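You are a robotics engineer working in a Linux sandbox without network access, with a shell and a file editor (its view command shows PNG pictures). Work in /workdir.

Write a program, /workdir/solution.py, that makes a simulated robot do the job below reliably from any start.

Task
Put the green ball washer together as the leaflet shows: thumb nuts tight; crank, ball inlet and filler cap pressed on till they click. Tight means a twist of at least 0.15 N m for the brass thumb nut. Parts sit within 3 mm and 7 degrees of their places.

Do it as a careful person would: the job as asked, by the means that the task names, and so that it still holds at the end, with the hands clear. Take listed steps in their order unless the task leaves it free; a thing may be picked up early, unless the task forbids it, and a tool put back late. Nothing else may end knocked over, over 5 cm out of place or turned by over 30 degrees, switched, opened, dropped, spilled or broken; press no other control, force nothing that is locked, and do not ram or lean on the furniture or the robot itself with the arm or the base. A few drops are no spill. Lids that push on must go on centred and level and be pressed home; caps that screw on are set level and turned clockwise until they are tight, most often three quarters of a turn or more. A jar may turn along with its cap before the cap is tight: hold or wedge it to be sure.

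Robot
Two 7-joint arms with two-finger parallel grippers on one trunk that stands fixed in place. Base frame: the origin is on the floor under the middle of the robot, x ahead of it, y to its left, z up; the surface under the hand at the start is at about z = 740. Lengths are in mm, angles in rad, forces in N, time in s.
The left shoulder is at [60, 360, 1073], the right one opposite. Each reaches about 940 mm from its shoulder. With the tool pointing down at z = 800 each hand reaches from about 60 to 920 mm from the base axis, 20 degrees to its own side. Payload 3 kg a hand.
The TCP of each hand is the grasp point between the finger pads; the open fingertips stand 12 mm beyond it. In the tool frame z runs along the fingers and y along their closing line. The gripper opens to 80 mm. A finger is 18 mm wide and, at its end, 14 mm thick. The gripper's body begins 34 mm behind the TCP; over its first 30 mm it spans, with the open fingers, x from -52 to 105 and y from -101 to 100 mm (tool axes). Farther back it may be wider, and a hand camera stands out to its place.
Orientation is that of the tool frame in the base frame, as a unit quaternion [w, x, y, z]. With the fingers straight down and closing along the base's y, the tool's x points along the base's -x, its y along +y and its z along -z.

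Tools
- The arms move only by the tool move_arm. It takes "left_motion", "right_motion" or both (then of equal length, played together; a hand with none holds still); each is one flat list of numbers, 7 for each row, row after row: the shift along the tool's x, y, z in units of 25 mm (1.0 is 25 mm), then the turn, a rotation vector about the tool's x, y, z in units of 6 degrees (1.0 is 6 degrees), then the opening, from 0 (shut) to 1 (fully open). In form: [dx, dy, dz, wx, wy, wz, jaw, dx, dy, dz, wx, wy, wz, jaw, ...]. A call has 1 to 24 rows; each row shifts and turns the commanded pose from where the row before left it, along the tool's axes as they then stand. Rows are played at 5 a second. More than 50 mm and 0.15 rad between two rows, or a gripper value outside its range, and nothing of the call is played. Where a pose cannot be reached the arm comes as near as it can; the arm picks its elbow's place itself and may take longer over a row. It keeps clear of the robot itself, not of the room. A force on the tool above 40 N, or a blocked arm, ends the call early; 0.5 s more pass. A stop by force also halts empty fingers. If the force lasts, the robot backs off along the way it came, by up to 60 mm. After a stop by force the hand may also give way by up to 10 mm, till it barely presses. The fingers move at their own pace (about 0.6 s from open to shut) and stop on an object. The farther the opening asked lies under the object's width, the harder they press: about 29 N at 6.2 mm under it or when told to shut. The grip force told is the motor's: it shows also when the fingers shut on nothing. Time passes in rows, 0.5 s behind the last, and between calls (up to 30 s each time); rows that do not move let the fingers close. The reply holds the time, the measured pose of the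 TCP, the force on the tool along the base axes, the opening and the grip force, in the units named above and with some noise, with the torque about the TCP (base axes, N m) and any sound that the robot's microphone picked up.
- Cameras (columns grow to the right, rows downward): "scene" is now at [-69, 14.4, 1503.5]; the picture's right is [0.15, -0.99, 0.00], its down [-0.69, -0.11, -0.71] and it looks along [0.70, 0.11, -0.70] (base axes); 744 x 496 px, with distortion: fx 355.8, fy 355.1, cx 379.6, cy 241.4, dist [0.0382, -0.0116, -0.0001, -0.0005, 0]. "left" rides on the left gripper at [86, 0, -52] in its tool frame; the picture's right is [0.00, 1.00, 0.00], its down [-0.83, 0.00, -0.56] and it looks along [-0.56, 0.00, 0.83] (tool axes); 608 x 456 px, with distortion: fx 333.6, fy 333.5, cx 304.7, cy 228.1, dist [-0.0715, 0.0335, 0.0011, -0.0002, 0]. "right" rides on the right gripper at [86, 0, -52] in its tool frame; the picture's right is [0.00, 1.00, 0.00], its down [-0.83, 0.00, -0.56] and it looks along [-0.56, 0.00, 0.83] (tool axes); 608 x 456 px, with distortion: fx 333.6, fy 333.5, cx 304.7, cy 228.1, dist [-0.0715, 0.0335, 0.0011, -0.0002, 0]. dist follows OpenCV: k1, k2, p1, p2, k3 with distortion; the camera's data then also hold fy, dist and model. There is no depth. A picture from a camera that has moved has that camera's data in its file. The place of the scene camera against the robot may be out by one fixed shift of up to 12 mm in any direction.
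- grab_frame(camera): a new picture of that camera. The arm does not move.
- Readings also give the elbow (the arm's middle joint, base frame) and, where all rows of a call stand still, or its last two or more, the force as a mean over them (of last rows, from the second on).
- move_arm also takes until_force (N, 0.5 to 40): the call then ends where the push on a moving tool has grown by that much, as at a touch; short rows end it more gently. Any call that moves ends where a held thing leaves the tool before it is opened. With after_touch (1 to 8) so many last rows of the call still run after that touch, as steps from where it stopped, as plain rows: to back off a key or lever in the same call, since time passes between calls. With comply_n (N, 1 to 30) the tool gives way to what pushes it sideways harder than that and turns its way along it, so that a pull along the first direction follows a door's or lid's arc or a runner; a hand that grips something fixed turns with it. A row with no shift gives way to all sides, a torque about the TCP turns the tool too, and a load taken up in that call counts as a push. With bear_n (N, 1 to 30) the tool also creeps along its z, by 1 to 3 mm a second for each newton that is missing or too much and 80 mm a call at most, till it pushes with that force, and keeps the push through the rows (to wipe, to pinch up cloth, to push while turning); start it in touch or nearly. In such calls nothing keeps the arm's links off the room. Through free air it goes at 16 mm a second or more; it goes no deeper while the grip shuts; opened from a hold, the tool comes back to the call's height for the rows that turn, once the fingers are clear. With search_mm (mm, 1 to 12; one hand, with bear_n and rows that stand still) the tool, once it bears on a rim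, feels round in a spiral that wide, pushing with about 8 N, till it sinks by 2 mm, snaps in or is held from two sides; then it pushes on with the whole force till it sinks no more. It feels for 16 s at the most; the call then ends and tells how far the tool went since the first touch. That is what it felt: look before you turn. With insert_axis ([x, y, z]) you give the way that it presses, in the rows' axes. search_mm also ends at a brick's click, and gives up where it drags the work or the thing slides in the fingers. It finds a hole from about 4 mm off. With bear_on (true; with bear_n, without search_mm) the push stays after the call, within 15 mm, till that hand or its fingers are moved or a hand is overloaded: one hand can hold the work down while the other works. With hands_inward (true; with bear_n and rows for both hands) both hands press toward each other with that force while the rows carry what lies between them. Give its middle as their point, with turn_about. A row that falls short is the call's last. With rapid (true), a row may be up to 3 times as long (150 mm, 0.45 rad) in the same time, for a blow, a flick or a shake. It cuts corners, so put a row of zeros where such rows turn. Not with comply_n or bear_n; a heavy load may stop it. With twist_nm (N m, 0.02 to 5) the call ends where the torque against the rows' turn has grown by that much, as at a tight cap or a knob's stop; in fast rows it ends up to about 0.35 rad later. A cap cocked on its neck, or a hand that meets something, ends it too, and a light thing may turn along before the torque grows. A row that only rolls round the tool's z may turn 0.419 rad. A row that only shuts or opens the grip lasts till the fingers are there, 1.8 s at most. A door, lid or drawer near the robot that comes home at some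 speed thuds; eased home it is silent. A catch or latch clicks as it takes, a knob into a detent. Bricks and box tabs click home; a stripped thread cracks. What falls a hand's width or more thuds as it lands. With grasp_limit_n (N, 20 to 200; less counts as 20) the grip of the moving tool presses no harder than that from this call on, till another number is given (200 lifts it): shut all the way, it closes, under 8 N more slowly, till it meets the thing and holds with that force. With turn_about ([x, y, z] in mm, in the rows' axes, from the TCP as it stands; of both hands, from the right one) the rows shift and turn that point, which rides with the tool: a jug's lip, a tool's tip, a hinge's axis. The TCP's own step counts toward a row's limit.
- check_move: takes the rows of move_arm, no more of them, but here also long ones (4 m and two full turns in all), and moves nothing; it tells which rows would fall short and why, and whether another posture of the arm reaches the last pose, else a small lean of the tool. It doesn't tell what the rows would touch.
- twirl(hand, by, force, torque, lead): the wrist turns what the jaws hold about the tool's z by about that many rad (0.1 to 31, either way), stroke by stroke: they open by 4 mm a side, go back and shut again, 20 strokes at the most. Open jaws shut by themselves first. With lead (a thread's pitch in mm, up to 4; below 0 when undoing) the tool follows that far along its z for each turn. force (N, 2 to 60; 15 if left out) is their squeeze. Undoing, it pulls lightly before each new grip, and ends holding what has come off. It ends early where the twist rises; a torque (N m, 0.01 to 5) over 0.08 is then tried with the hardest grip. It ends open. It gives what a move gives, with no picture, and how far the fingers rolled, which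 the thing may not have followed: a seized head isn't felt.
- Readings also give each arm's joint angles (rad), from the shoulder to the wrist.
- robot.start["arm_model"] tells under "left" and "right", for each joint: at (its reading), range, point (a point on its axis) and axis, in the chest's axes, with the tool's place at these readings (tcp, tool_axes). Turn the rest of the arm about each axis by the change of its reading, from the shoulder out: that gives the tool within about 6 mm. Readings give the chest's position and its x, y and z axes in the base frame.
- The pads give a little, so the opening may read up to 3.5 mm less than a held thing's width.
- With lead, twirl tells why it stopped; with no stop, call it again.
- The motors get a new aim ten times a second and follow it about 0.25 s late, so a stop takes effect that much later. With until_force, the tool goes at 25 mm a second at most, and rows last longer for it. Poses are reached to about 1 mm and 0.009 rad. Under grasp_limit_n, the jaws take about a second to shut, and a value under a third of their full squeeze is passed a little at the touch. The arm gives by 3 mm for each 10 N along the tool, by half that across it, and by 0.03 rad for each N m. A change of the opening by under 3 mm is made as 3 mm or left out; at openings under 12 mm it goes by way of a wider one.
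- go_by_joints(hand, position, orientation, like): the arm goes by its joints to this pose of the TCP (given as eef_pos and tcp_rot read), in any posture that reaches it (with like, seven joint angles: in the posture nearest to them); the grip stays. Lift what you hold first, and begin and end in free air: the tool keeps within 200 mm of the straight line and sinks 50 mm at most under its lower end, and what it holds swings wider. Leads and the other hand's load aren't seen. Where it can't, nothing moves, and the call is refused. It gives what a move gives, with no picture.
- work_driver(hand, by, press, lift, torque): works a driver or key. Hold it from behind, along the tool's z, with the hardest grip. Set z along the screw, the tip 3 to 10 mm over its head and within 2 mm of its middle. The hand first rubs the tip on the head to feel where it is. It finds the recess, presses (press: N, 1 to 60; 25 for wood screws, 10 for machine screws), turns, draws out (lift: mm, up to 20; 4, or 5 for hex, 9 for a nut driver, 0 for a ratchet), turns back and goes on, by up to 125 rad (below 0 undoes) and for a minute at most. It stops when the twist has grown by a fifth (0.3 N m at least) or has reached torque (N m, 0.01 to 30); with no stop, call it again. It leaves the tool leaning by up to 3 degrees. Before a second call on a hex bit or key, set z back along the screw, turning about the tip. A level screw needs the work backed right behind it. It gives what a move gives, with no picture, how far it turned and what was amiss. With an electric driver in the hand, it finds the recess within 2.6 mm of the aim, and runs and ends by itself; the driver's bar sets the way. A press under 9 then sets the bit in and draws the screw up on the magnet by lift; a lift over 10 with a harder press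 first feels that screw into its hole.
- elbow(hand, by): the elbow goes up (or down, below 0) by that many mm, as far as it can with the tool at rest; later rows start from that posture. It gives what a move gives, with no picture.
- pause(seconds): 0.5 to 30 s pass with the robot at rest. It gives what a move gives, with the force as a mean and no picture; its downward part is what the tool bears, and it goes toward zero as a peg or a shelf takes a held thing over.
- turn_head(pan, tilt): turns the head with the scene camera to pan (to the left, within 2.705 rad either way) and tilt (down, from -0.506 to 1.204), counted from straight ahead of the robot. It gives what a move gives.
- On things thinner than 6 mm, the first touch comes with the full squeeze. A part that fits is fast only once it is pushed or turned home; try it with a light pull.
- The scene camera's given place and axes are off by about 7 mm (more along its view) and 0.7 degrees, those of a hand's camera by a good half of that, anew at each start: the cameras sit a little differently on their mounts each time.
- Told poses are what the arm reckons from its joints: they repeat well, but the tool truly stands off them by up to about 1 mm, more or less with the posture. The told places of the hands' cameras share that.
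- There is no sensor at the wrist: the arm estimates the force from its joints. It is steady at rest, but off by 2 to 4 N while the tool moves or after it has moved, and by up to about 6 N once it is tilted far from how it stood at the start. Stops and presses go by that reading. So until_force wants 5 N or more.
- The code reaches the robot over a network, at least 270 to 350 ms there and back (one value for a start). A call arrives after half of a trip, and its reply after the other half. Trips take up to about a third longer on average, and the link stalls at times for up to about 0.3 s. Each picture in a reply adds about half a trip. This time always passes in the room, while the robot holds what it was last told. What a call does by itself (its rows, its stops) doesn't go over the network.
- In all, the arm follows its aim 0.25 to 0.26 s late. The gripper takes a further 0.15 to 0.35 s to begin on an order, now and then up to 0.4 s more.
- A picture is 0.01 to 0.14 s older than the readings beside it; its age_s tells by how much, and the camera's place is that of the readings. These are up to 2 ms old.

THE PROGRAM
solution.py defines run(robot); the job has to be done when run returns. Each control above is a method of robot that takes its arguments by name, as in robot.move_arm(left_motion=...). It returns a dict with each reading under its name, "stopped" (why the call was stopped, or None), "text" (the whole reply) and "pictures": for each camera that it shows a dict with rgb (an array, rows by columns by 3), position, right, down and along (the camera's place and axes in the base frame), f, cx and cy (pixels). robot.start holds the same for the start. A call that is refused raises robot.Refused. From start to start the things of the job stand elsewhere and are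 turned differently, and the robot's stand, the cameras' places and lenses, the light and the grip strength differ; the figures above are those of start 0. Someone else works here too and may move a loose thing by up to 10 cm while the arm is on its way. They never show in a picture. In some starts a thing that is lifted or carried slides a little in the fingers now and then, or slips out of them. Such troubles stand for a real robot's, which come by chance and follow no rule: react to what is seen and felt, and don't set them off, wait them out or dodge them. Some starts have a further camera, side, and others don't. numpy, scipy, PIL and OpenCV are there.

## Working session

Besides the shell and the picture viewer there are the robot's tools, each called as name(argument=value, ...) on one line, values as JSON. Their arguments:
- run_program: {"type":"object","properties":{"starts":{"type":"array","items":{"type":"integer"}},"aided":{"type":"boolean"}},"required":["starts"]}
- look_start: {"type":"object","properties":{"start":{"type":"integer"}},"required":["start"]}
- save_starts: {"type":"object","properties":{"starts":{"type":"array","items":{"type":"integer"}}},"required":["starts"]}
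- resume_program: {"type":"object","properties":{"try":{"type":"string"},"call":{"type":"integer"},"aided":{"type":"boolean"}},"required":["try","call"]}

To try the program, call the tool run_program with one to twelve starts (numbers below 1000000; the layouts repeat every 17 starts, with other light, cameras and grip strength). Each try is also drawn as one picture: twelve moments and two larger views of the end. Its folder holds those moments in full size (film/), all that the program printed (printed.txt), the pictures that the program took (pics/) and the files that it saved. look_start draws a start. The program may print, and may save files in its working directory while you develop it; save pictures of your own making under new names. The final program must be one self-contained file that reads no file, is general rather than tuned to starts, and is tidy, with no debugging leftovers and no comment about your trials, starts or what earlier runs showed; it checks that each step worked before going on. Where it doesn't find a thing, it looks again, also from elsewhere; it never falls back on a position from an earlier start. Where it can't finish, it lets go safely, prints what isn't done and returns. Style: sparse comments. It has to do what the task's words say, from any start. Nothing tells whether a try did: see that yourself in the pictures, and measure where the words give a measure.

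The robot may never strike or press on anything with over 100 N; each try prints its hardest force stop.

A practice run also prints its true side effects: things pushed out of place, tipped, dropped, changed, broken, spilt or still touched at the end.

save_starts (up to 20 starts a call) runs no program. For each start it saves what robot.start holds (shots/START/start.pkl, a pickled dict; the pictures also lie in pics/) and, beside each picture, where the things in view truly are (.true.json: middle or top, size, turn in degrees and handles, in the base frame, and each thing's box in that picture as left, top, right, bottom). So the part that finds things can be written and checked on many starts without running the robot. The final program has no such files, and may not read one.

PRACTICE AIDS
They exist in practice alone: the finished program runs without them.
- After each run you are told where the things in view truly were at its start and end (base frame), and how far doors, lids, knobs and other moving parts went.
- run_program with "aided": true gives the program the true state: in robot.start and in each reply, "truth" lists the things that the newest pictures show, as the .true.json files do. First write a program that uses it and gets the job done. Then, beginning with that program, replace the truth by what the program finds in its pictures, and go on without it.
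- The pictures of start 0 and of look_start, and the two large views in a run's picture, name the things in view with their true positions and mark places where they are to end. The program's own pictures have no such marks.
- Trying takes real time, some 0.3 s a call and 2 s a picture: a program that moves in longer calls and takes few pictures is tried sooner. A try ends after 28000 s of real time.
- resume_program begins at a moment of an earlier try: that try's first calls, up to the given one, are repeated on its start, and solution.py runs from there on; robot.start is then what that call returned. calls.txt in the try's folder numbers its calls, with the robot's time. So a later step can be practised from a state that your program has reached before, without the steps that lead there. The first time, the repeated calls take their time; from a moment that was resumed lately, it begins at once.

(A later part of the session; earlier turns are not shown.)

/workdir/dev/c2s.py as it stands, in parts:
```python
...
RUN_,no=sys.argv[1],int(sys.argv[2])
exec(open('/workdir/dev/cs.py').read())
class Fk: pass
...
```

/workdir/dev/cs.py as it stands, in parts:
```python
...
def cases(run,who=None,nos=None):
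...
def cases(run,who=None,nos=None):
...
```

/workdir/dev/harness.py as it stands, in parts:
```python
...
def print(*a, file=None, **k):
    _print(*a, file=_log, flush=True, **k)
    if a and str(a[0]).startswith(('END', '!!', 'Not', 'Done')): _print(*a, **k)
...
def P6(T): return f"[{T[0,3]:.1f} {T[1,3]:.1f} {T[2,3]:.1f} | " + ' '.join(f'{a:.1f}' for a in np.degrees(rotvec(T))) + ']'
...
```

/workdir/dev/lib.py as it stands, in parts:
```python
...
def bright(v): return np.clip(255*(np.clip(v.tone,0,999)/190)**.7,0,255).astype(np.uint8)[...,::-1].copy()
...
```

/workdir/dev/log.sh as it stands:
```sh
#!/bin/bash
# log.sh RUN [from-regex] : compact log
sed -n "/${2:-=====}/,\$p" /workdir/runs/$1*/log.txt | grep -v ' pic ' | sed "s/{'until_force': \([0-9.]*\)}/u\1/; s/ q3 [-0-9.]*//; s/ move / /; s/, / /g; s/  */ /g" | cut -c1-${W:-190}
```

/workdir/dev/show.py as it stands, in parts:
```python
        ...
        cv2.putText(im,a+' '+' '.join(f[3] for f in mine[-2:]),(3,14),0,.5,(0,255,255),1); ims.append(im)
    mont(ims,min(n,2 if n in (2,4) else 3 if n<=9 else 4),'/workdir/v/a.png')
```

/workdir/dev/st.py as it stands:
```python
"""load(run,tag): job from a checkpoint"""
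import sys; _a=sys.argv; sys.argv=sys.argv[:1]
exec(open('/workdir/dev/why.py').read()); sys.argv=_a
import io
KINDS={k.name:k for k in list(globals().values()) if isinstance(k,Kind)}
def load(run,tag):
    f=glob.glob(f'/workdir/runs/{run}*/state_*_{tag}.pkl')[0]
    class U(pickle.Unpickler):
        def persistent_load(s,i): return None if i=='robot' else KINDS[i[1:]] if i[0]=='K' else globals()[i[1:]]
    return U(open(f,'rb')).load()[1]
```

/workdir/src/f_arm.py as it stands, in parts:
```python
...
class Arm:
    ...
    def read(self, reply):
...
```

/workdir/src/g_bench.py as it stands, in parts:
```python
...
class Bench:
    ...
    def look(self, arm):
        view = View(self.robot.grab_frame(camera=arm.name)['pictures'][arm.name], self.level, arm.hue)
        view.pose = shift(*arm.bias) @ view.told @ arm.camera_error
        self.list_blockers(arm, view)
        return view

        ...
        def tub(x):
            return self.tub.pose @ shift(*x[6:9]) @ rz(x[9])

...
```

```bash
cd /workdir; W=170 dev/log.sh 039_start159 '===== roller' | awk '/===== crank/{exit} {print}' | grep -v "^ fit\|^ #" | head -120
```

```text
===== roller
PLAN roller 0.1s cost 4.5 right w44 tool [852.7 -125.5 788.8 | -6.5 -29.5 -24.2] -> [720.1 50.2 826.7 | 0.0 -0.0 0.0]
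 spot roller [ 862.3 -118.5 772.8] up [0 0 1] yaw 155 0.67+0.51 vis 1.00 range 134 next [0 0 1] 0.67+0.46
 observe 1.1s +roller LOST roller [ 856.97 -138.31 772.81]
PLAN roller 0.1s cost 5.1 right w44 tool [849.8 -123.5 788.8 | -40.2 9.0 150.0] -> [720.1 50.2 826.7 | 0.0 -0.0 0.0]
 observe 0.3s bear1.6 bear0.5 roll0.0 
 washer [ 0.51 -1.43 0.02] [0.55]
 rise 1 left 9.3
 SLID [-0.4 -0.0 -13.3 | 0.0 -0.9 0.0] 1.37 first 1.13
 washer [ 0.71 -0. -0.26] [0.81]
 SLID [-1.2 0.3 1.1 | -0.1 0.0 -0.0] 1.42 first 1.13
 washer [-0.03 -0.23 0.04] [0.75]
 rise 1 left 2.5
 washer [-0.06 0.39 -0.05] [0.84]
 seated 1.54 [-0.2 1.2 1.5 | 2.2 0.1 -0.5] False [1.4 1.12 1.01 0.95 0.93 1.51 1.29 1.2 1.24]
===== right upper bearing
PLAN right upper bearing 0.3s cost 1.0 right w13.8 tool [714.7 -226.7 768.0 | 0.0 -0.0 13.5] -> [720.7 -3.5 835.8 | -0.0 -0.0 -0.2]
 observe 0.2s nut0.5 bear1.0 bear1.2 
Trouble: the upper bearing slipped out of the fingers.
 spot upper bearing [ 732.8 -236.1 747.7] up [0 1 0] yaw -176 0.93+0.93 vis 1.00 range 323 next [0 1 0] 0.85+0.73
 groove 0.36
 observe 1.1s nut0.0 nut0.0 +upper bearing 
PLAN right upper bearing 0.3s cost 1.3 right w13.8 tool [783.4 -265.1 767.8 | -0.0 -0.0 -13.2] -> [720.7 -3.5 835.8 | -0.0 -0.0 -0.2]
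 spot upper bearing [ 733.9 -238.2 747.7] up [0 1 0] yaw -177 0.92+0.94 vis 1.00 range 156 next [0 1 0] 0.89+0.81
 groove 0.14
 groove 0.27
 observe 1.5s bear0.3 +upper bearing 
Trouble: the upper bearing slipped out of the fingers.
 spot upper bearing [ 789.9 -239.8 747.7] up [0 1 0] yaw 167 0.93+0.96 vis 1.00 range 268 next [0 1 0] 0.89+0.85
 groove 0.12
 groove 0.26
 observe 0.6s nut0.0 bear0.0 +upper bearing 
PLAN right upper bearing 82.1s cost 55.8 right w41.49842883531691 skewed STOPOVER tool [789.9 -239.8 755.7 | 0.0 -0.0 9.7] -> [653.7 -238.4 755.7 | -0.0 -0.0 -22.5]
 spot upper bearing [ 789.8 -240.5 747.7] up [0 1 0] yaw 167 0.93+0.93 vis 1.00 range 176 next [0 1 0] 0.90+0.82
 groove 0.27
 groove 0.27
 observe 0.8s bear0.4 +upper bearing 
 observe 0.1s nut0.0 nut1.6 nut0.2 
PLAN right upper bearing 7.5s cost 29.3 right w33.6 STOPOVER tool [655.8 -236.3 757.1 | -18.8 45.4 42.3] -> [659.9 -244.6 761.6 | 38.6 -16.0 130.4]
 spot upper bearing [ 649.6 -235.9 747.7] up [0 1 0] yaw 160 0.91+0.98 vis 1.00 range 200 next [0 1 0] 0.87+0.85
 groove 0.23
 observe 2.2s nut0.8 nut0.8 +upper bearing 
PLAN right upper bearing 7.0s cost 30.4 right w33.6 STOPOVER tool [734.0 -235.5 757.1 | -38.9 36.6 87.4] -> [739.9 -204.6 761.6 | 38.6 -16.0 130.4]
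 groove 0.2
 observe 0.1s nut0.0 bear0.0 
 groove 0.16
 observe 0.2s cran0.0 nut0.0 nut0.7 nut0.0 bear0.7 
PLAN right upper bearing 0.3s cost 1.4 right w13.8 tool [733.7 -198.4 767.8 | 0.0 -0.0 45.0] -> [720.7 -3.5 835.8 | -0.0 -0.0 -0.2]
 spot upper bearing [ 735.3 -198.7 756.3] up [0 0 1] yaw 45 0.86+0.92 vis 1.00 range 169 next [ 0 0 -1] 0.86+0.80
 groove 0.17
 observe 0.7s nut0.3 nut0.6 +upper bearing 
 washer [-0.07 -0.19 0.05] [0.59]
 rise 1 left 1.5
 washer [ 0.25 0.02 -0.02] [0.65]
 groove 0.18
 seated 1.66 [-0.2 -0.2 0.2 | 0.7 0.2 -0.3] False []
===== left upper bearing
PLAN left upper bearing 36.6s cost 33.9 right w33.6 STOPOVER tool [650.7 -233.7 757.1 | -29.4 41.7 66.0] -> [653.7 -247.2 761.6 | 25.9 -25.9 87.3]
 groove 0.17
 observe 0.1s nut0.3 nut0.4 bear0.8 
 observe 0.1s cran0.0 nut0.9 nut0.0 nut0.0 
PLAN left upper bearing 0.3s cost 3.0 right w13.8 tool [653.7 -238.4 769.3 | -0.0 -10.0 -0.0] -> [721.2 101.3 837.3 | -0.0 -10.0 -0.2]
 spot upper bearing [ 651.4 -240. 756.3] up [0 0 1] yaw 0 0.87+0.88 vis 1.00 range 159 next [ 0 0 -1] 0.87+0.78
 groove 0.14
 observe 1.8s nut0.7 nut1.1 nut1.0 +upper bearing 
 washer [-0.4 -0.39 0.05] [0.56]
 rise 1 left 3.6
 SEARCHED [-1.04 -0.96 -0.1 ]
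 washer [ 0.14 0.1 -0.05] [0.57]
 groove 0.18
 seated 1.7 [-0.0 -0.3 -0.6 | 0.5 0.0 0.1] False []
```

```bash
cd /workdir; cat dev/cs.py | head -60; python3 - <<'E'
from PIL import Image
import glob
fs=['runs/039_start159/pics/%d_right.png'%n for n in (286,295,298)]
fs=sorted(glob.glob('runs/039_start159/pics/*_right.png'))
print([f.split('/')[-1][:3] for f in fs if 280<int(f.split('/')[-1].split('_')[0])<350])
E
grep -n "" runs/039_start159/calls.txt | sed -n 284,312p | cut -c1-120
```

```text
"""for no,who,(job,arm,seat) in cases(run): replay of looks"""
exec(open('/workdir/dev/st.py').read())
sys.path.insert(0,'/workdir/dev'); from tru import truth
def cases(run,who=None,nos=None):
    for d in sorted(glob.glob(f'/workdir/runs/{run}*')):
        pics,_=pickle.load(open(d+'/fits.pkl','rb'))
        files=[f[:-4] for f in sorted(glob.glob(d+'/pics/*.png'),key=lambda f:int(f.split('/')[-1].split('_')[0])) if not f.split('/')[-1].startswith('000')]
        files=dict(zip(pics[::-1],files[::-1]))
        for no,caller,data in pickle.load(open(d+'/cases.pkl','rb')):
            if who and caller not in who or nos and no not in nos or no not in files: continue
            class Fake:
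                f=files[no]
                def grab_frame(s,camera):
                    p=json.load(open(s.f+'.json')); p['rgb']=cv2.imread(s.f+'.png')[...,::-1].copy(); return {'pictures':{camera:p}}
            class U(pickle.Unpickler):
                def persistent_load(s,i): return Fake() if i=='robot' else KINDS[i[1:]] if i[0]=='K' else globals()[i[1:]]
            yield int(d.split('start')[-1]),no,caller,*U(io.BytesIO(data)).load()
def crop(v,items,size=420,text='',me=None,margin=25,colours=False):
    pts=[]
    for solid,T in items:
        q=apply(T,solid.seen_edges(inv(T)[:3,3])[0]); pts.append(v.project(q[v.shows(q,me)]))
    uv=np.concatenate(pts); al=np.concatenate([v.project(apply(T,s.corners)) for s,T in items])
    lo,hi=al.min(0)-margin,al.max(0)+margin; k=size/(hi-lo).max()
    im=cv2.warpAffine(PAL[v.colours] if colours else bright(v),np.array([[-k,0,hi[0]*k],[0,-k,hi[1]*k]]),(size,size),flags=cv2.INTER_NEAREST if colours else cv2.INTER_CUBIC)
    for P,c in zip(pts,((0,0,255),(0,255,0),(255,0,255))):
        for p in P: cv2.circle(im,tuple(np.round((hi-p)*k*16).astype(int)),11,c,-1,cv2.LINE_AA,4)
    cv2.putText(im,text,(3,14),0,.45,(0,255,255),1); return im
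_cases=cases; _HUE={}
def cases(run,who=None,nos=None):
    for c in _cases(run,who,nos):
        st,job=c[0],c[3]
        for arm in job.bench.arms:
            if not hasattr(arm,'hue'):
                if (st,arm.name) not in _HUE:
                    f=[f for f in sorted(glob.glob(f'/workdir/runs/{run[:3]}_start{st}/pics/*{arm.name}*.png')) if not f.split('/')[-1].startswith('000')][0]
                    p=json.load(open(f[:-4]+'.json')); p['rgb']=cv2.imread(f)[...,::-1].copy(); v=View(p); v.colours; _HUE[st,arm.name]=v.hue
                arm.hue=_HUE[st,arm.name]
        yield c
['284', '286', '289', '295', '298', '305', '311', '316', '318', '322', '332', '336', '340', '342', '344', '346']
284:284 761.9 s move_arm
285:285 763.0 s move_arm
286:286 764.8 s move_arm
287:287 767.4 s move_arm
288:288 767.8 s grab_frame
289:289 772.8 s move_arm
290:290 775.5 s move_arm
291:291 775.8 s grab_frame
292:292 777.2 s move_arm
293:293 781.7 s move_arm
294:294 783.2 s move_arm
295:295 783.5 s grab_frame
296:296 787.0 s move_arm
297:297 787.4 s grab_frame
298:298 790.0 s move_arm
299:299 790.4 s grab_frame
300:300 791.7 s move_arm
301:301 792.0 s grab_frame
302:302 796.4 s move_arm
303:303 798.1 s move_arm
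304:304 799.7 s move_arm
305:305 801.4 s move_arm
306:306 803.6 s move_arm
307:307 807.9 s move_arm
308:308 811.5 s move_arm
309:309 813.2 s move_arm
310:310 818.0 s move_arm
311:311 821.6 s move_arm
312:312 823.5 s move_arm
```

```bash
cd /workdir; export OMP_NUM_THREADS=1 OPENBLAS_NUM_THREADS=1; cat > /tmp/v1.py <<'E'
exec(open('/workdir/dev/cs.py').read())
ims=[]
for st,no,who,job,arm,seat in cases('039_start159',None,[288,299,301,328]):
    v=job.bench.look(arm)
    print(no,who,P6(job.bench.tub.pose))
    im=bright(v)
    ims.append(cv2.putText(np.ascontiguousarray(im),str(no),(5,20),0,.7,(0,255,255),2))
cv2.imwrite('/workdir/v/a.png',np.vstack([np.hstack(ims[:2]),np.hstack(ims[2:4])]))
E
python3 /tmp/v1.py
```

```text
288 inspect [721 48 741|0 0 -0]
299 enter [721 48 741|0 0 -0]
301 enter [721 51 741|0 0 -0]
328 enter [721 51 741|0 0 -0]
```

View /workdir/v/a.png

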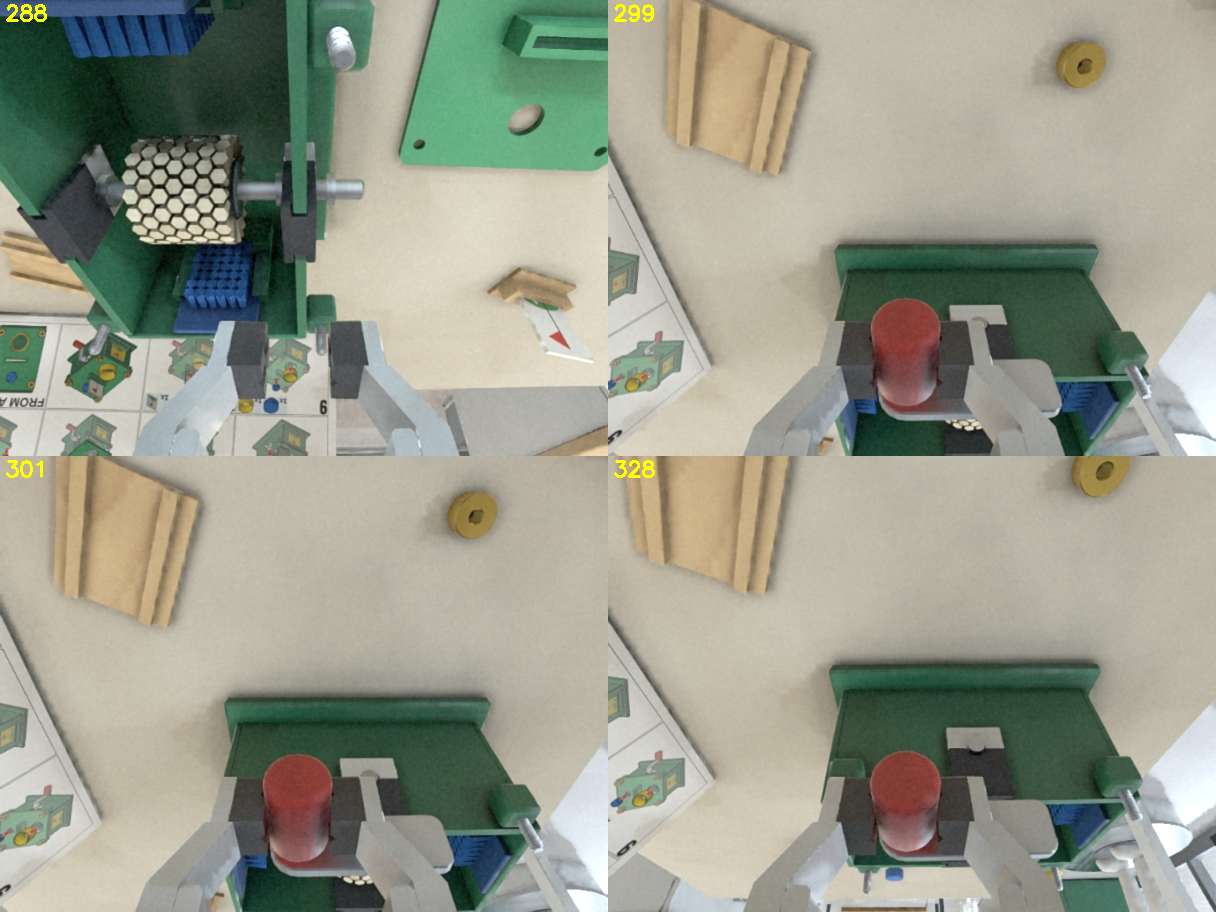

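```bash
cd /workdir; for s in 159 163; do echo == $s; grep -n "roller" runs/039_start$s/log.txt | cut -c1-200 | head -20; done; W=170 dev/log.sh 039_start163 '===== roller' | head -60; cat src/e_find.py
```

```text
== 159
34:     spot roller [ 856.1 -137.7  773. ] up [0 0 1] yaw -25 0.67+0.80 vis 1.00 range 405 next [0 0 1] 0.50+0.64
45:     observe 4.6s +roller +crank +thumb nut +thumb nut +thumb nut +thumb nut +upper bearing +upper bearing 
124:     spot roller [ 855.5 -138.5  772.8] up [0 0 1] yaw -25 0.72+0.82 vis 0.98 range 233 next [0 0 1] 0.68+0.69
126:     observe 2.6s nut1.0 +roller 
297:===== roller
298:PLAN roller 0.1s cost 4.5 right w44  tool [852.7 -125.5 788.8 | -6.5 -29.5 -24.2] -> [720.1 50.2 826.7 | 0.0 -0.0 0.0]
302:     spot roller [ 862.3 -118.5  772.8] up [0 0 1] yaw 155 0.67+0.51 vis 1.00 range 134 next [0 0 1] 0.67+0.46
303:     observe 1.1s +roller LOST roller [ 856.97 -138.31  772.81]
304:PLAN roller 0.1s cost 5.1 right w44  tool [849.8 -123.5 788.8 | -40.2 9.0 150.0] -> [720.1 50.2 826.7 | 0.0 -0.0 0.0]
314:     fit roller [1.0 -0.0 0.1 | 0.1 -0.0 -0.2] share 0.31 like 0.82
317:     fit roller [0.0 -0.1 0.4 | -0.2 0.0 0.2] share 0.31 like 0.80
322:     fit roller [0.5 -0.1 0.0 | 0.2 0.0 0.1] share 0.41 like 0.75
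332:     fit roller [2.3 -0.2 -1.9 | -0.1 -0.0 0.1] share 0.48 like 0.77
337:     fit roller [-1.1 0.3 1.1 | -0.1 0.0 -0.0] share 0.51 like 0.91
== 163
34:     spot roller [ 822.7 -199.9  772.6] up [0 0 1] yaw -35 0.84+0.77 vis 1.00 range 373 next [0 0 1] 0.78+0.67
44:     observe 2.1s +roller +crank +thumb nut +thumb nut +thumb nut +thumb nut +upper bearing +upper bearing +lower bearing +lower bearing 
47:     spot roller [ 823.3 -199.9  772.6] up [0 0 1] yaw -35 0.84+0.73 vis 1.00 range 278 next [0 0 1] 0.79+0.65
48:     observe 0.9s cran1.0 nut0.9 bear0.5 bear0.3 bear0.9 bear0.8 +roller 
276:===== roller
277:PLAN roller 0.1s cost 3.4 right w44  tool [826.3 -189.9 790.8 | -3.0 -9.7 -34.7] -> [720.3 49.6 826.3 | -0.0 -0.0 -0.0]
281:     spot roller [ 822.9 -199.3  772.4] up [0 0 1] yaw -35 0.81+0.78 vis 1.00 range 146 next [0 0 1] 0.75+0.59
283:     observe 1.5s +roller +upper bearing 
288:     fit roller [0.1 0.1 -0.5 | -0.0 -0.0 -0.2] share 0.80 like 0.98
291:     fit roller [-0.0 0.0 -0.1 | -0.0 -0.0 0.1] share 0.79 like 0.96
295:     fit roller [0.1 -0.0 0.0 | 0.1 0.0 0.0] share 0.74 like 0.93
311:Trouble: the roller does not sit right.
312:PLAN roller 5.4s cost 30.0 right w56.976867253779524 skewed STOPOVER tool [719.2 41.3 818.9 | 3.8 -3.1 81.4] -> [539.8 -66.3 774.3 | 0.0 -0.0 37.5]
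315:     observe 1.3s  LOST roller [720.49  41.7  810.92]
339:     spot roller [ 973.6 -559.8  766.3] up [0 0 1] yaw -91 0.47+0.54 vis 0.11 range 482 
346:     spot roller [ 718.1 -554.4  766.3] up [0 0 1] yaw -91 0.47+0.61 vis 0.12 range 429 next [0 0 1] 0.47+0.60
369:     spot roller [946.1 654.3 766.3] up [0 0 1] yaw -90 0.46+0.78 vis 0.11 range 426 
373:     spot roller [724.  654.6 766.3] up [0 0 1] yaw -90 0.45+0.66 vis 0.13 range 431 next [0 0 1] 0.47+0.61
378:Trouble: no roller was found.
391:     spot roller [ 858.8 -556.2  766.3] up [0 0 1] yaw 90 0.43+0.83 vis 0.06 range 540 next [0 0 1] 0.39+0.19
===== roller
PLAN roller 0.1s cost 3.4 right w44 tool [826.3 -189.9 790.8 | -3.0 -9.7 -34.7] -> [720.3 49.6 826.3 | -0.0 -0.0 -0.0]
 #153 408s l n19 [429.5 469.3 1020.4] F[-1.7 -0.5 -2.1] o19.5 g0.0 
 #154 413s r n18 [825.7 -188.9 840.7] F[-1.4 1.0 1.6] o56.1 g0.1 
 spot roller [ 822.9 -199.3 772.4] up [0 0 1] yaw -35 0.81+0.78 vis 1.00 range 146 next [0 0 1] 0.75+0.59
 spot upper bearing [ 804.4 -315. 755.9] up [0 0 1] yaw -2 0.87+0.78 vis 1.00 range 227 
 observe 1.5s +roller +upper bearing 
 #156 416s r n1 [825.7 -189.3 840.8] F[-1.3 0.8 1.3] o56.1 g0.1 
 #157 419s r n11 [825.8 -189.2 791.7] F[-1.8 1.4 5.6] o56.1 g0.0 u10 
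 #158 422s r n1 [825.8 -189.1 791.4] F[-2.3 0.9 6.4] o43.8 g30.4 
 fit roller [0.1 0.1 -0.5 | -0.0 -0.0 -0.2] share 0.80 like 0.98
 #160 425s r n10 [825.9 -189.7 866.0] F[-1.2 0.9 -0.6] o44.1 g29.9 
 fit roller [-0.0 0.0 -0.1 | -0.0 -0.0 0.1] share 0.79 like 0.96
 #162 431s r n19 [720.2 50.2 929.8] F[-1.2 0.4 -1.0] o44.1 g30.0 
 #163 434s r n11 [720.8 50.3 874.9] F[-2.0 1.6 2.1] o44.1 g29.8 u12.0 
 fit roller [0.1 -0.0 0.0 | 0.1 0.0 0.0] share 0.74 like 0.93
 washer [0.14 0.02 0.17] [0.68]
 #165 436s r n2 [721.0 50.6 867.8] F[-2.9 1.6 2.1] o44.1 g30.2 
 #166 437s r n3 [720.0 50.1 867.9] F[-2.6 -0.3 1.2] o44.1 g29.8 
 #167 439s r n3 [720.0 49.4 868.4] F[-0.7 0.3 1.7] o44.1 g29.8 
 #168 442s r n12 [720.1 49.7 828.3] F[-0.7 0.0 0.8] o44.1 g30.1 u8 
 rise 1 left 0.6
 #169 444s r n1 [720.1 49.7 828.7] F[-1.6 -0.4 2.4] o50.1 g0.1 
 #170 446s r n9 [720.3 49.5 890.9] F[-1.3 0.7 -2.3] o50.1 g0.0 
 washer [-0.38 0.2 -0.06] [0.71]
 seated 1.19 [-0.2 0.2 0.2 | 0.4 0.0 -0.2] False [1.09 1.03 0.97 0.94 0.86 1.19 1.1 1.06 1.03]
 #172 449s r n1 [701.2 40.2 909.7] F[-3.1 1.5 1.4] o50.1 g0.0 
 washer [-0.17 0.08 -0. ] [0.7]
 seated 1.34 [0.6 1.6 3.1 | 4.6 0.2 -1.2] False [1.12 1.04 0.98 0.91 0.93 1.34 1.19 1.07 1.09]
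Trouble: the roller does not sit right.
PLAN roller 5.4s cost 30.0 right w56.976867253779524 skewed STOPOVER tool [719.2 41.3 818.9 | 3.8 -3.1 81.4] -> [539.8 -66.3 774.3 | 0.0 -0.0 37.5]
 #174 460s r n13 [719.4 41.2 864.0] F[-1.6 0.0 0.8] o69.0 g0.1 
 observe 1.3s LOST roller [720.49 41.7 810.92]
 #176 465s r n13 [686.1 40.5 916.8] F[-1.8 1.8 2.0] o80.1 g0.0 
 observe 0.1s cran0.0 
 #178 470s r n12 [715.0 23.7 880.8] F[-2.4 0.4 2.0] o80.1 g0.1 
 observe 0.1s 
 #180 475s r n21 [712.8 59.2 881.2] F[-1.2 0.1 0.7] o80.1 g0.1 
 observe 0.1s 
 #182 479s r n12 [607.2 -201.7 935.6] F[-1.7 1.6 0.8] o80.1 g0.0 
 observe 1.5s nut0.7 nut0.6 cran0.0 nut0.0 nut0.0 bear0.0 
 #184 484s r n7 [747.0 -191.6 935.1] F[-3.1 1.4 1.4] o80.1 g0.0 
 observe 0.2s cran0.0 nut0.0 bear0.0 bear0.0 
 #186 487s r n8 [775.1 -95.9 888.8] F[-2.3 0.4 0.8] o80.1 g0.1 
 observe 0.1s cran0.0 
 #188 490s r n8 [591.8 -92.1 889.9] F[-1.3 0.4 -0.9] o80.1 g0.0 
 observe 0.8s nut0.3 cran0.0 nut0.0 nut0.0 bear0.0 
 #190 495s r n11 [681.6 -351.5 926.9] F[-2.3 1.7 -0.2] o80.1 g0.0 
 spot roller [ 973.6 -559.8 766.3] up [0 0 1] yaw -91 0.47+0.54 vis 0.11 range 482 
 observe 0.9s nut1.0 nut1.1 nut0.0 bear0.0 bear0.0 
 #192 499s r n7 [810.6 -269.4 889.5] F[-1.6 0.3 0.8] o80.1 g0.0 
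 observe 0.2s bear0.3 bear0.1 
 #194 502s r n9 [579.4 -269.7 890.7] F[0.0 1.2 1.0] o80.1 g0.1 
 spot roller [ 718.1 -554.4 766.3] up [0 0 1] yaw -91 0.47+0.61 vis 0.12 range 429 next [0 0 1] 0.47+0.60
 observe 1.9s nut0.6 nut0.8 cran0.0 nut0.0 nut0.0 
 #196 508s r n12 [548.5 48.2 889.4] F[-1.3 -1.3 1.5] o80.1 g0.1 
 observe 1.4s lid0.2 cran0.0 
 #198 515s r n21 [428.9 -469.0 1020.9] F[-1.2 1.5 0.0] o80.1 g0.1 
 #199 518s l n10 [605.3 303.2 939.1] F[-0.8 0.7 -1.0] o80.1 g0.0 
 observe 1.8s lid0.2 inle0.1 cap0.8 
# ---------------------------------------------------------------- finding things

SUITS = np.eye(SLATE + 1, dtype=np.float32)    # how well a colour of a model goes with each colour class
SUITS[PALE, BLACK], SUITS[SLATE, [BLUE, PALE, BLACK]] = 0.6, (1, 0.7, 0.7)

# A thing as it may be in a picture, how well its colours suit, and the share of its edges found.
Match = namedtuple('Match', 'thing colour share')


def slide_template(view, pieces, masks, box):
    """Slides the picture of (solid, pose) pieces over a box of pixels.

    masks[c] tells how well each pixel suits colour c, masks[TABLE] how well it suits the surround.
    Returns the best score and the shift in pixels that gives it.
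    """
    local = [(solid, view.local(T)) for solid, T in pieces]
    uv = np.concatenate([view.project(apply(T, solid.corners)) for solid, T in local])
    scale = view.focal[0] / max(apply(local[-1][1], local[-1][0].middle)[2], 30)
    zoom = min(1.0, 70 / np.ptp(uv, axis=0).max())
    rim = max(2.0, 3 * scale * zoom)
    origin = np.floor(uv.min(0) - (rim + 2) / zoom)
    width, height = np.ceil((uv.max(0) - origin) * zoom + rim + 3).astype(int)
    drawn = np.zeros((height, width), np.uint8)
    for solid, T in local:
        view.paint(drawn, solid, T, origin=origin, zoom=zoom)
    body = (drawn > 0).astype(np.uint8)
    ring = cv2.dilate(body, disc(rim)) - body
    low, high = np.floor(np.multiply(box, zoom)).astype(int)
    warp = np.c_[np.eye(2) / zoom, origin + low / zoom]
    total = 0
    areas = np.bincount(drawn.ravel())
    shares = np.sqrt(areas) / max(np.sqrt(areas[1:]).sum(), 1)
    for colour in np.flatnonzero(areas):
        shape = ring / max(ring.sum(), 1) if colour == TABLE else (drawn == colour) * shares[colour] / areas[colour]
        crop = cv2.warpAffine(masks[colour], warp, tuple(high - low + (width, height)),
                              flags=cv2.INTER_LINEAR | cv2.WARP_INVERSE_MAP, borderValue=0.4 * (colour != TABLE))
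        total = total + cv2.matchTemplate(crop, shape.astype(np.float32), cv2.TM_CCORR)
    _, best, _, at = cv2.minMaxLoc(total)
    return best, (at + low) / zoom


def slide_pose(view, pieces, T, masks, box):
    """The score and the pose of the best match near T, for pieces given relative to T."""
    score, pixels = slide_template(view, [(solid, T @ P) for solid, P in pieces], masks, box)
    middle = apply(T @ pieces[-1][1], pieces[-1][0].middle)
    return score, shift(*view.on_level(view.pixels(middle) + pixels, middle[2])[0] - middle) @ T


def blobs(mask, least):
    count, _, stats, centres = cv2.connectedComponentsWithStats(mask.astype(np.uint8))
    return [(centres[i], stats[i]) for i in np.argsort(-stats[:, 4]) if i and stats[i, 4] >= least]


class Sight:
    """What a view holds beyond the things that are already accounted for."""

    def __init__(self, view, known):
        self.view = view
        self.drawn = np.zeros(view.size[::-1], np.uint8)
        self.covered = np.zeros_like(self.drawn)
        for owner, solid, T in view.blockers:
            if not isinstance(owner, Thing):
                view.paint(self.covered, solid, T, 1)
        for thing in known:
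            self.account(thing)

    def account(self, thing):
        self.view.paint(self.drawn, thing.kind.solid, self.view.local(thing.pose))

    def spare(self, colour):
        """Pixels of a colour that no known thing explains."""
        own = self.drawn > 0 if colour in (PALE, BLACK) else SUITS[self.drawn, colour] > 0
        taken = cv2.dilate(own.astype(np.uint8) | self.covered, disc(2))
        return (self.view.colours == colour) & (taken == 0)

    def masks(self, solid, key):
        """How well each pixel suits each colour of a solid, and the surround of one that is sought by a key colour."""
        classes = self.view.colours
        unsure = 0.45 * ((self.covered > 0) | (self.drawn > 0) & (classes != TABLE))
        masks = {}
        for colour in {*solid.colours, WOOD, RED}:
            suits = sum(SUITS[colour, seen] * self.spare(seen) for seen in np.flatnonzero(SUITS[colour]))
            masks[colour] = np.maximum(suits, unsure).astype(np.float32)
        spill = self.spare(key)
        if key == PALE:
            spill = cv2.morphologyEx(spill.astype(np.uint8), cv2.MORPH_OPEN, disc(2))
        masks[TABLE] = -spill.astype(np.float32)
        return masks


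def settle(view, owner, solid, T, spins):
    """Fits a thing that lies on the table; returns its pose and the share of its edges found."""
    middle = shift(*apply(T, solid.middle))
    before, after = view.local(middle), inv(middle) @ T
    reach = max(4, 0.11 * solid.radius)
    step = max(0.6, 1.2 * before[2, 3] / view.focal[0], reach / 9)
    swing = np.degrees(1.5 * step / solid.radius)
    moves = twists(spread(reach, step), spread(reach, step), 0, 0, 0, spread(max(7, 3 * swing) * spins, swing))
    middle = middle @ moves[edge_scores(view, owner, solid, before @ moves @ after).argmax()]

    def pose(x):
        return middle @ shift(x[0], x[1]) @ rz(x[2]) @ after

    slack = (4, 4, 8 if spins else 0.01)
    x, (share,) = fit_edges([(view, owner, solid, lambda x: view.local(pose(x)))], slack, (3, 2, 2))
    return pose(x), share


def in_sight(view, owner, solid, T):
    """The share of a solid's near side that the view shows."""
    local = view.local(T)
    return view.shows(apply(local, solid.seen_skin(inv(local)[:3, 3], 120)[:, :3]), owner).mean()


def likeness(view, owner, solid, T):
    """The share of a solid's visible skin that has its colour in the picture."""
    skin = solid.seen_skin(inv(T)[:3, 3])
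    points = apply(T, skin[:, :3])
    keep = view.shows(points, owner)
    u, v = np.round(view.project(points[keep])).astype(int).T
    seen, own = view.colours[v, u], skin[keep, 6].astype(int)
    mirrored = (own == PALE) * np.select([seen == TABLE, seen == GREEN], [0.5, 0], 1)
    return np.maximum(SUITS[own, seen] > 0, mirrored).sum() / (keep.sum() + 2)


def spot(sight, kind, stand, level, allowed):
    """Matches for a part that lies in a certain way at a certain height, among what a sight leaves unexplained."""
    view, solid, masks = sight.view, kind.solid, None
    scale = view.focal[0] / (view.pose[2, 3] - view.level)
    seeds = cv2.morphologyEx(sight.spare(stand.colour).astype(np.uint8), cv2.MORPH_OPEN, disc(max(1, 1.4 * scale)))
    middle = apply(stand.pose, solid.middle)
    pieces = ([(stand.rest.solid, np.eye(4))] if stand.rest else []) + [(solid, stand.pose)]
    for centre, (left, top, width, height, area) in blobs(seeds, 25):
        at = view.on_level(centre, level + middle[2])[0]
        extent = 2 * solid.radius * view.focal[0] / np.linalg.norm(at - view.pose[:3, 3])
        if not allowed(at, 40) or not 0.02 < area / extent ** 2 < 4:
            continue
        masks = masks or sight.masks(solid, stand.colour)
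        reach = np.array([width, height]) / 2 + extent * (0.4 if kind in (CRANK, SIGN) else 0.15)
        tries = [slide_pose(view, pieces, shift(*at[:2], level) @ rz(yaw) @ shift(*-middle[:2]), masks, (-reach, reach))
                 for yaw in kind.headings(stand.pose, 15)]
        tries.sort(key=lambda t: -t[0])
        for score, T in tries[:4]:
            if score > max(0.3, tries[0][0] - 0.12):
                T = slide_pose(view, pieces, T, masks, ((-6, -6), (6, 6)))[1]
                T, share = settle(view, None, solid, T @ stand.pose, kind.spins(stand.pose))
                base = T @ inv(stand.pose)
                if allowed(apply(T, solid.middle), 0):
                    thing = Thing(kind, T, 'loose', stand.rest and Thing(stand.rest, base, 'fixed'))
                    yield Match(thing, slide_pose(view, pieces, base, masks, ((0, 0), (0, 0)))[0], share)


def face_flag(view, thing):
    """Turns the sign's pose round if the red flag shows on its blank side, or fails to show on its face."""
    eye = inv(view.local(thing.pose))[:3, 3]
    facing = thing.pose if eye[0] < 0 else thing.pose @ rz(180)
    points = apply(view.local(facing), np.array([(-2.1, y, z) for y in (0, -3, -6) for z in (52, 54, 56)]))
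    if abs(unit(eye - 54 * Z)[0]) > 0.3 and view.shows(points, thing).all():
        u, v = np.round(view.project(points)).astype(int).T
        thing.pose = facing if np.mean(view.colours[v, u] == RED) > 0.3 else facing @ rz(180)


def face_groove(view, thing, pose):
    """A bearing's pose, turned over if the edges of its groove clearly show on the other side."""
    support, total = [], 1
    for T in (view.local(pose), view.local(pose @ thing.kind.flip)):
        points, found, normals, clear, weight = match_edges(view, thing, thing.kind.solid, T, 2)
        miss = ((view.project(apply(T, points)) - found) * normals).sum(1)
        support.append(weight @ (2 * np.minimum(1, 2 * clear) * (np.abs(miss) < 1) - 1))
        total = max(total, weight.sum())
    print('     groove', round((support[0] - support[1]) / total, 2))  #dbg
    return pose @ thing.kind.flip if support[1] - support[0] > 0.055 * total else pose


def tub_masks(view):
    masks = {c: (view.colours == c).astype(np.float32) for c in (GREEN, YELLOW)}
    masks[PALE], masks[TABLE] = np.full_like(masks[GREEN], 0.5), -masks[GREEN]
    return masks


def find_tub(view):
    """The tub in a view from afar, told from the lid by its yellow label."""
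    masks, pieces, found = tub_masks(view), [(TUB.solid, np.eye(4))], []
    for centre, _ in blobs(view.colours == YELLOW, 40)[:6]:
        label = view.on_level(centre, view.level + 60)[0]
        if within_reach(label):
            reach = 25 * view.focal / np.linalg.norm(label - view.pose[:3, 3])
            found += [slide_pose(view, pieces, shift(*label[:2], view.level) @ rz(yaw) @ shift(90), masks, (-reach, reach))
                      for yaw in spread(48, 4)]
    score, T = max(found, key=lambda f: f[0], default=(0, None))
    return T if score > 0.55 else None


def find_leaflet(view, tub):
    """The leaflet behind the tub, by its outline and its twelve figures."""
    light = np.log(view.tone[..., 0] + 8)
    ink = np.minimum(blur(cv2.morphologyEx(light, cv2.MORPH_CLOSE, disc(9)) - light, 1.5), 0.5)
    figures, gaps = (apply(ry(25), np.array([(0, y, z) for y in columns for z in (43, 129, 216)]))
                     for columns in ((-147, -48, 50, 149), (-198, -97, 1, 99, 198)))
    found = []
    for yaw in spread(20, 2):
        poses = tub.pose @ shift(200) @ twists(spread(90, 4), spread(300, 5), 0, 0, 0, yaw)
        dark, blank = (view.sample(ink, view.pixels(points @ poses[0, :3, :3].T + poses[:, None, :3, 3])).mean(1)
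                       for points in (figures, gaps))
        score = edge_scores(view, None, LEAFLET.solid, view.local(poses)) + 2 * (dark - blank)
        found.append((score.max(), poses[score.argmax()]))
    return max(found, key=lambda f: f[0])[1]


def within_reach(point, margin=0):
    return 400 - margin < point[0] < 980 + margin and -620 - margin < point[1] < 720 + margin
```

```bash
cd /workdir; cat src/d_kit.py; grep -n "ROLLER\|roller" src/b_models.py
```

```text
# ---------------------------------------------------------------- the kit

UPRIGHT = np.eye(4)
HALF_TURN = (UPRIGHT, rz(180))
ROUND = tuple(rz(yaw) for yaw in range(0, 360, 15))

# A way to lie on the table: the part's pose, the colour it is then sought by, and what it rests in.
Stand = namedtuple('Stand', 'pose colour rest')


class Kind:
    """A sort of part: its shape, how it may lie (the usual way first) and how it is held.

    grips are sure enough to fit it with; spare grips only serve to move it or turn it over;
    alike are the turns that make no difference; a two-faced part looks much the same upside down.
    """

    def __init__(self, name, solid, count=0, stands=(), grips=(), spare=(), alike=(UPRIGHT,), two_faced=False):
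        self.name, self.solid, self.count, self.two_faced = name, solid, count, two_faced
        self.stands, self.grips, self.spare, self.alike = stands, grips, spare, alike
        self.flip = shift(*solid.middle) @ rx(180) @ shift(*-solid.middle)

    @cached_property
    def skewed(self):
        """For each way to lie, grips from all sides that serve to get it into the open."""
        grips = []
        for stand, _, rest in self.stands:
            corners = apply(stand, self.solid.corners)
            for yaw in self.headings(stand, 7.5) if rest is None else ():
                low, high = (f(corners @ rz(yaw)[:3, :3], 0) for f in (np.min, np.max))
                at, width = inv(stand) @ rz(yaw) @ shift(*(low + high)[:2] / 2), high[1] - low[1]
                grips += [Grip(grip.pose, width, grip.cost + 12, stand[2, :3])
                          for grip in from_above(high[2] / 2 - 4, width, [0], spread(48, 8), at) if width < 68]
        return grips

    def headings(self, pose, step):
        """The headings in which it looks different when it lies like that."""
        up = pose[2, :3]
        return np.arange(0, 360 / sum(up @ T[:3, :3] @ up > 0.999 for T in self.alike), step)

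    def spins(self, pose):
        return len(self.headings(pose, 30)) > 1

    def nearest(self, pose, other):
        """Of the poses that look the same as this one, the one nearest to the other."""
        return min((pose @ T for T in self.alike), key=lambda T: angle(T, other))

    def same_way_up(self, pose, other):
        return pose @ self.flip if self.two_faced and pose[:3, 2] @ other[:3, 2] < -0.3 else pose


class Thing:
    """A thing on the table; its state is 'fixed', 'loose', 'held' or 'seated'.

    range is the least distance it was seen from (more, if only in part), share the part of its edges last found.
    """

    def __init__(self, kind, pose, state, rest=None):
        self.kind, self.pose, self.state, self.rest = kind, pose, state, rest
        self.range, self.share = np.inf, 0.0

    @property
    def middle(self):
        return apply(self.pose, self.kind.solid.middle)


class Grip:
    """The tool's pose on a part, the width between the fingers, and how much the grip is shunned.

    In a skewed grip the part may turn as the fingers close; it must lie with a certain side up.
    """

    def __init__(self, pose, width, cost=0.0, up=None):
        self.pose, self.width, self.cost, self.up, self.skewed = pose, width, cost, up, up is not None


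class Seat:
    """A part's place on the tub.

    entry is how high above it the part first meets the washer, gap and drop how far at least and
    at most it is left to slide by itself, short how far from home it may stop till it is pressed
    or screwed on, press tells whether it must click, asides are the offsets with which to try it
    in turn, turns are the ways round in which it may sit and faults the ways it may sit wrongly.
    """

    def __init__(self, name, kind, pose, entry, gap=0.0, drop=0.0, short=0.0, press=False, way=Z,
                 asides=(0 * Z,), turns=None, faults=()):
        self.name, self.kind, self.pose, self.way, self.asides = name, kind, pose, way, asides
        self.entry, self.gap, self.drop, self.short, self.press = entry, gap, drop, short, press
        self.usual, self.turns, self.faults = pose, turns or kind.alike, faults
        self.thing = self.arm = None
        self.fast = self.done = False
        self.tries = self.searches = self.dead_ends = 0


def lying(solid, colour, *turns):
    return [Stand(shift(z=-apply(T, solid.corners)[:, 2].min()) @ T, colour, None) for T in (UPRIGHT, *turns)]


def from_above(floor, width, yaws, tilts=spread(30, 10), at=UPRIGHT, cost=0.0):
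    """Grips whose fingertips reach down to a height over a place on the part."""
    return [Grip(at @ shift(z=floor + 12 * np.cos(rad(tilt)) + 9.5 * abs(np.sin(rad(tilt)))) @ rz(yaw) @ ry(-tilt) @ DOWN,
                 width, cost + abs(tilt) / 10) for yaw in yaws for tilt in tilts]


def all_round(solid, width, at):
    """Grips that close along the y of a place on the part, from every side, with the fingertips short of its far faces."""
    corners = apply(inv(at), solid.corners)
    low, high = corners.min(0) + 1.2, corners.max(0) - 1.2
    grips = []
    for side in (quarter + slant for quarter in range(0, 360, 90) for slant in (0, 18, 33, 42, 48, 57, 72)):
        back, across = ry(side)[:3, 2], 9.5 * np.abs(ry(side)[:3, 0])
        tip = np.where(back > 0.5, np.maximum(-8 * back, low + across), -8 * back)
        tip = np.where(back < -0.5, np.minimum(tip, high - across), tip)
        grips += [Grip(at @ shift(*tip + 12 * back) @ ry(side) @ DOWN @ T, width, 6) for T in HALF_TURN]
    return [grip for grip in grips if bare_hand(width + 9).clearance(grip.pose, solid.cloud, -np.inf) > 2.5]


def pad_kind():
    s = make_pad()
    grips = from_above(46, 50, (0, 180), spread(40, 10)) + from_above(47, 4, (90, -90), cost=4)
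    return Kind('brush pad', s, 2, lying(s, BLUE, ry(90), ry(-90)), grips, all_round(s, 50, shift(z=42)))


def bearing_kind(name, s, grips):
    middle = shift(*s.middle)
    spare = all_round(s, 13.8, middle) + all_round(s, 33.6, middle @ rz(90))
    return Kind(name, s, 2, lying(s, s.colours[0], rx(90), rx(180), ry(90)), grips, spare, HALF_TURN, True)


def round_kind(name, s, count, width, level, grips, two_faced=False):
    return Kind(name, s, count, lying(s, s.colours[0], ry(90), ry(180)), grips, all_round(s, width, shift(z=level)), ROUND, two_faced)


def roller_kind():
    s = make_roller()
    return Kind('roller', s, 1, [Stand(shift(z=32), PALE, CRADLE), *lying(s, PALE)],
                [Grip(T @ shift(z=18.5) @ DOWN, 44) for T in HALF_TURN], alike=tuple(ry(spin) for spin in range(0, 360, 10)))


def crank_kind():
    s = make_crank()
    grips = [grip for side in (90, -90) for grip in from_above(-7, 19.4, (90, -90), spread(20, 10), shift(0, -39.5, -42) @ ry(side))]
    spare = [grip for side in (90, -90) for grip in from_above(-7, 20.4, (0, 180), at=shift(0, -10.2, 0) @ ry(side), cost=6)]
    return Kind('crank', s, 1, lying(s, RED, ry(-90), ry(90))[1:], grips, spare)


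def lid_kind():
    s = make_lid()
    grips = from_above(8, 70.6, (0, 180), spread(10, 10), shift(6)) + from_above(8, 14, (90, -90), [0], shift(6))
    return Kind('lid', s, 1, lying(s, GREEN), grips)


def sign_kind():
    s = make_sign()
    grips = from_above(50, 60, (0, 180), spread(40, 10)) + from_above(50, 4, (90, -90), cost=4) + all_round(s, 60, shift(z=48))
    return Kind('sign', s, 1, [Stand(shift(z=5), WOOD, STAND), *lying(s, PALE, ry(90), ry(-90))[1:]], grips)


CRADLE = Kind('cradle', make_rest(WOOD, (-33, 33, -41, 41, 0, 5), (15, 23, -41, 41, 5, 11), (-23, -15, -41, 41, 5, 11)))
STAND = Kind('stand', make_rest(WOOD, (-20, 20, -40, 40, 0, 5), (2.5, 9, -40, 40, 5, 22), (-9, -2.5, -40, 40, 5, 22)))
TUB = Kind('tub', make_tub(), grips=from_above(89, 11, (90, -90), [0], shift(-85)))
LEAFLET = Kind('leaflet', make_leaflet())
PAD, ROLLER, CRANK, LID, SIGN = pad_kind(), roller_kind(), crank_kind(), lid_kind(), sign_kind()
LOWER = bearing_kind('lower bearing', make_bearing(16, PALE, lambda z: 16 - z),
                     from_above(5, 13.8, [0]) + from_above(3, 33.6, [90]) + from_above(8, 33.6, [90], spread(30, 5), cost=5))
UPPER = bearing_kind('upper bearing', make_bearing(31, BLACK, lambda z: z),
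                     from_above(15, 13.8, [0], spread(40, 10)) + from_above(17, 33.6, [90]))
NUT = round_kind('thumb nut', make_nut(), 4, 22, 6,
                 from_above(3, 22, [0], [0]) + from_above(3, 22, [0], (-24, -16, -8, 8, 16, 24), cost=16), True)
INLET = round_kind('ball inlet', make_inlet(), 1, 58, 18, from_above(12, 58, [0], spread(20, 10)))
CAP = round_kind('filler cap', make_cap(), 1, 30, 13, from_above(10, 30, [0]))
PARTS = (LID, ROLLER, SIGN, CRANK, INLET, PAD, CAP, NUT, UPPER, LOWER)
FINGER, FINGER_MARKS = make_finger(), make_finger_marks()


def leaflet_order():
    """The seats in the order of the leaflet's steps."""
    sides = (('right', -1), ('left', 1))
    one_edge_out = [shift(0, 25 * y) @ rz(-yaw * y) @ shift(0, -25 * y) for _, y in sides for yaw in (12, 22)]
    return [
        *(Seat(f'{end} brush pad', PAD, rz(yaw) @ shift(81.3, 0, 38.5), 62, 1, 24, faults=one_edge_out)
          for end, yaw in (('far', 0), ('near', 180))),
        *(Seat(f'{side} lower bearing', LOWER, shift(-0.4, 52.5 * y, 52), 48, 1, 16) for side, y in sides),
        Seat('roller', ROLLER, shift(z=67.4), 38, 1, asides=np.outer((0, 1.3, -1.3, 2.5, -2.5), Y),
             faults=[rz(180), *(shift(0, aside * y, 4.3) @ rx(4.7 * y) for _, y in sides for aside in (2, 6, 10, 14))]),
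        *(Seat(f'{side} upper bearing', UPPER, shift(-0.4, 52.5 * y, 68), 32, 1, 10, asides=np.outer((0.5, 1.4, 2.3), y * Y))
          for side, y in sides),
        Seat('crank', CRANK, shift(0, -68.4, 67.4) @ ry(-90), 14, short=6, press=True, way=-Y, turns=(UPRIGHT, ry(180))),
        Seat('lid', LID, shift(z=99.8), 17),
        *(Seat(f'{end} {side} thumb nut', NUT, shift(75 * x, 63 * y, 104.8), 12, short=8.5)
          for end, x in (('near', -1), ('far', 1)) for side, y in sides[::-x]),
        Seat('filler cap', CAP, shift(55, 0, 97.8), 7, short=4, press=True),
        Seat('ball inlet', INLET, shift(-47, 0, 97.8), 7, short=4, press=True),
        Seat('sign', SIGN, shift(5.95, 0, 104.8), 20, short=12),
    ]
45:def make_roller():
```

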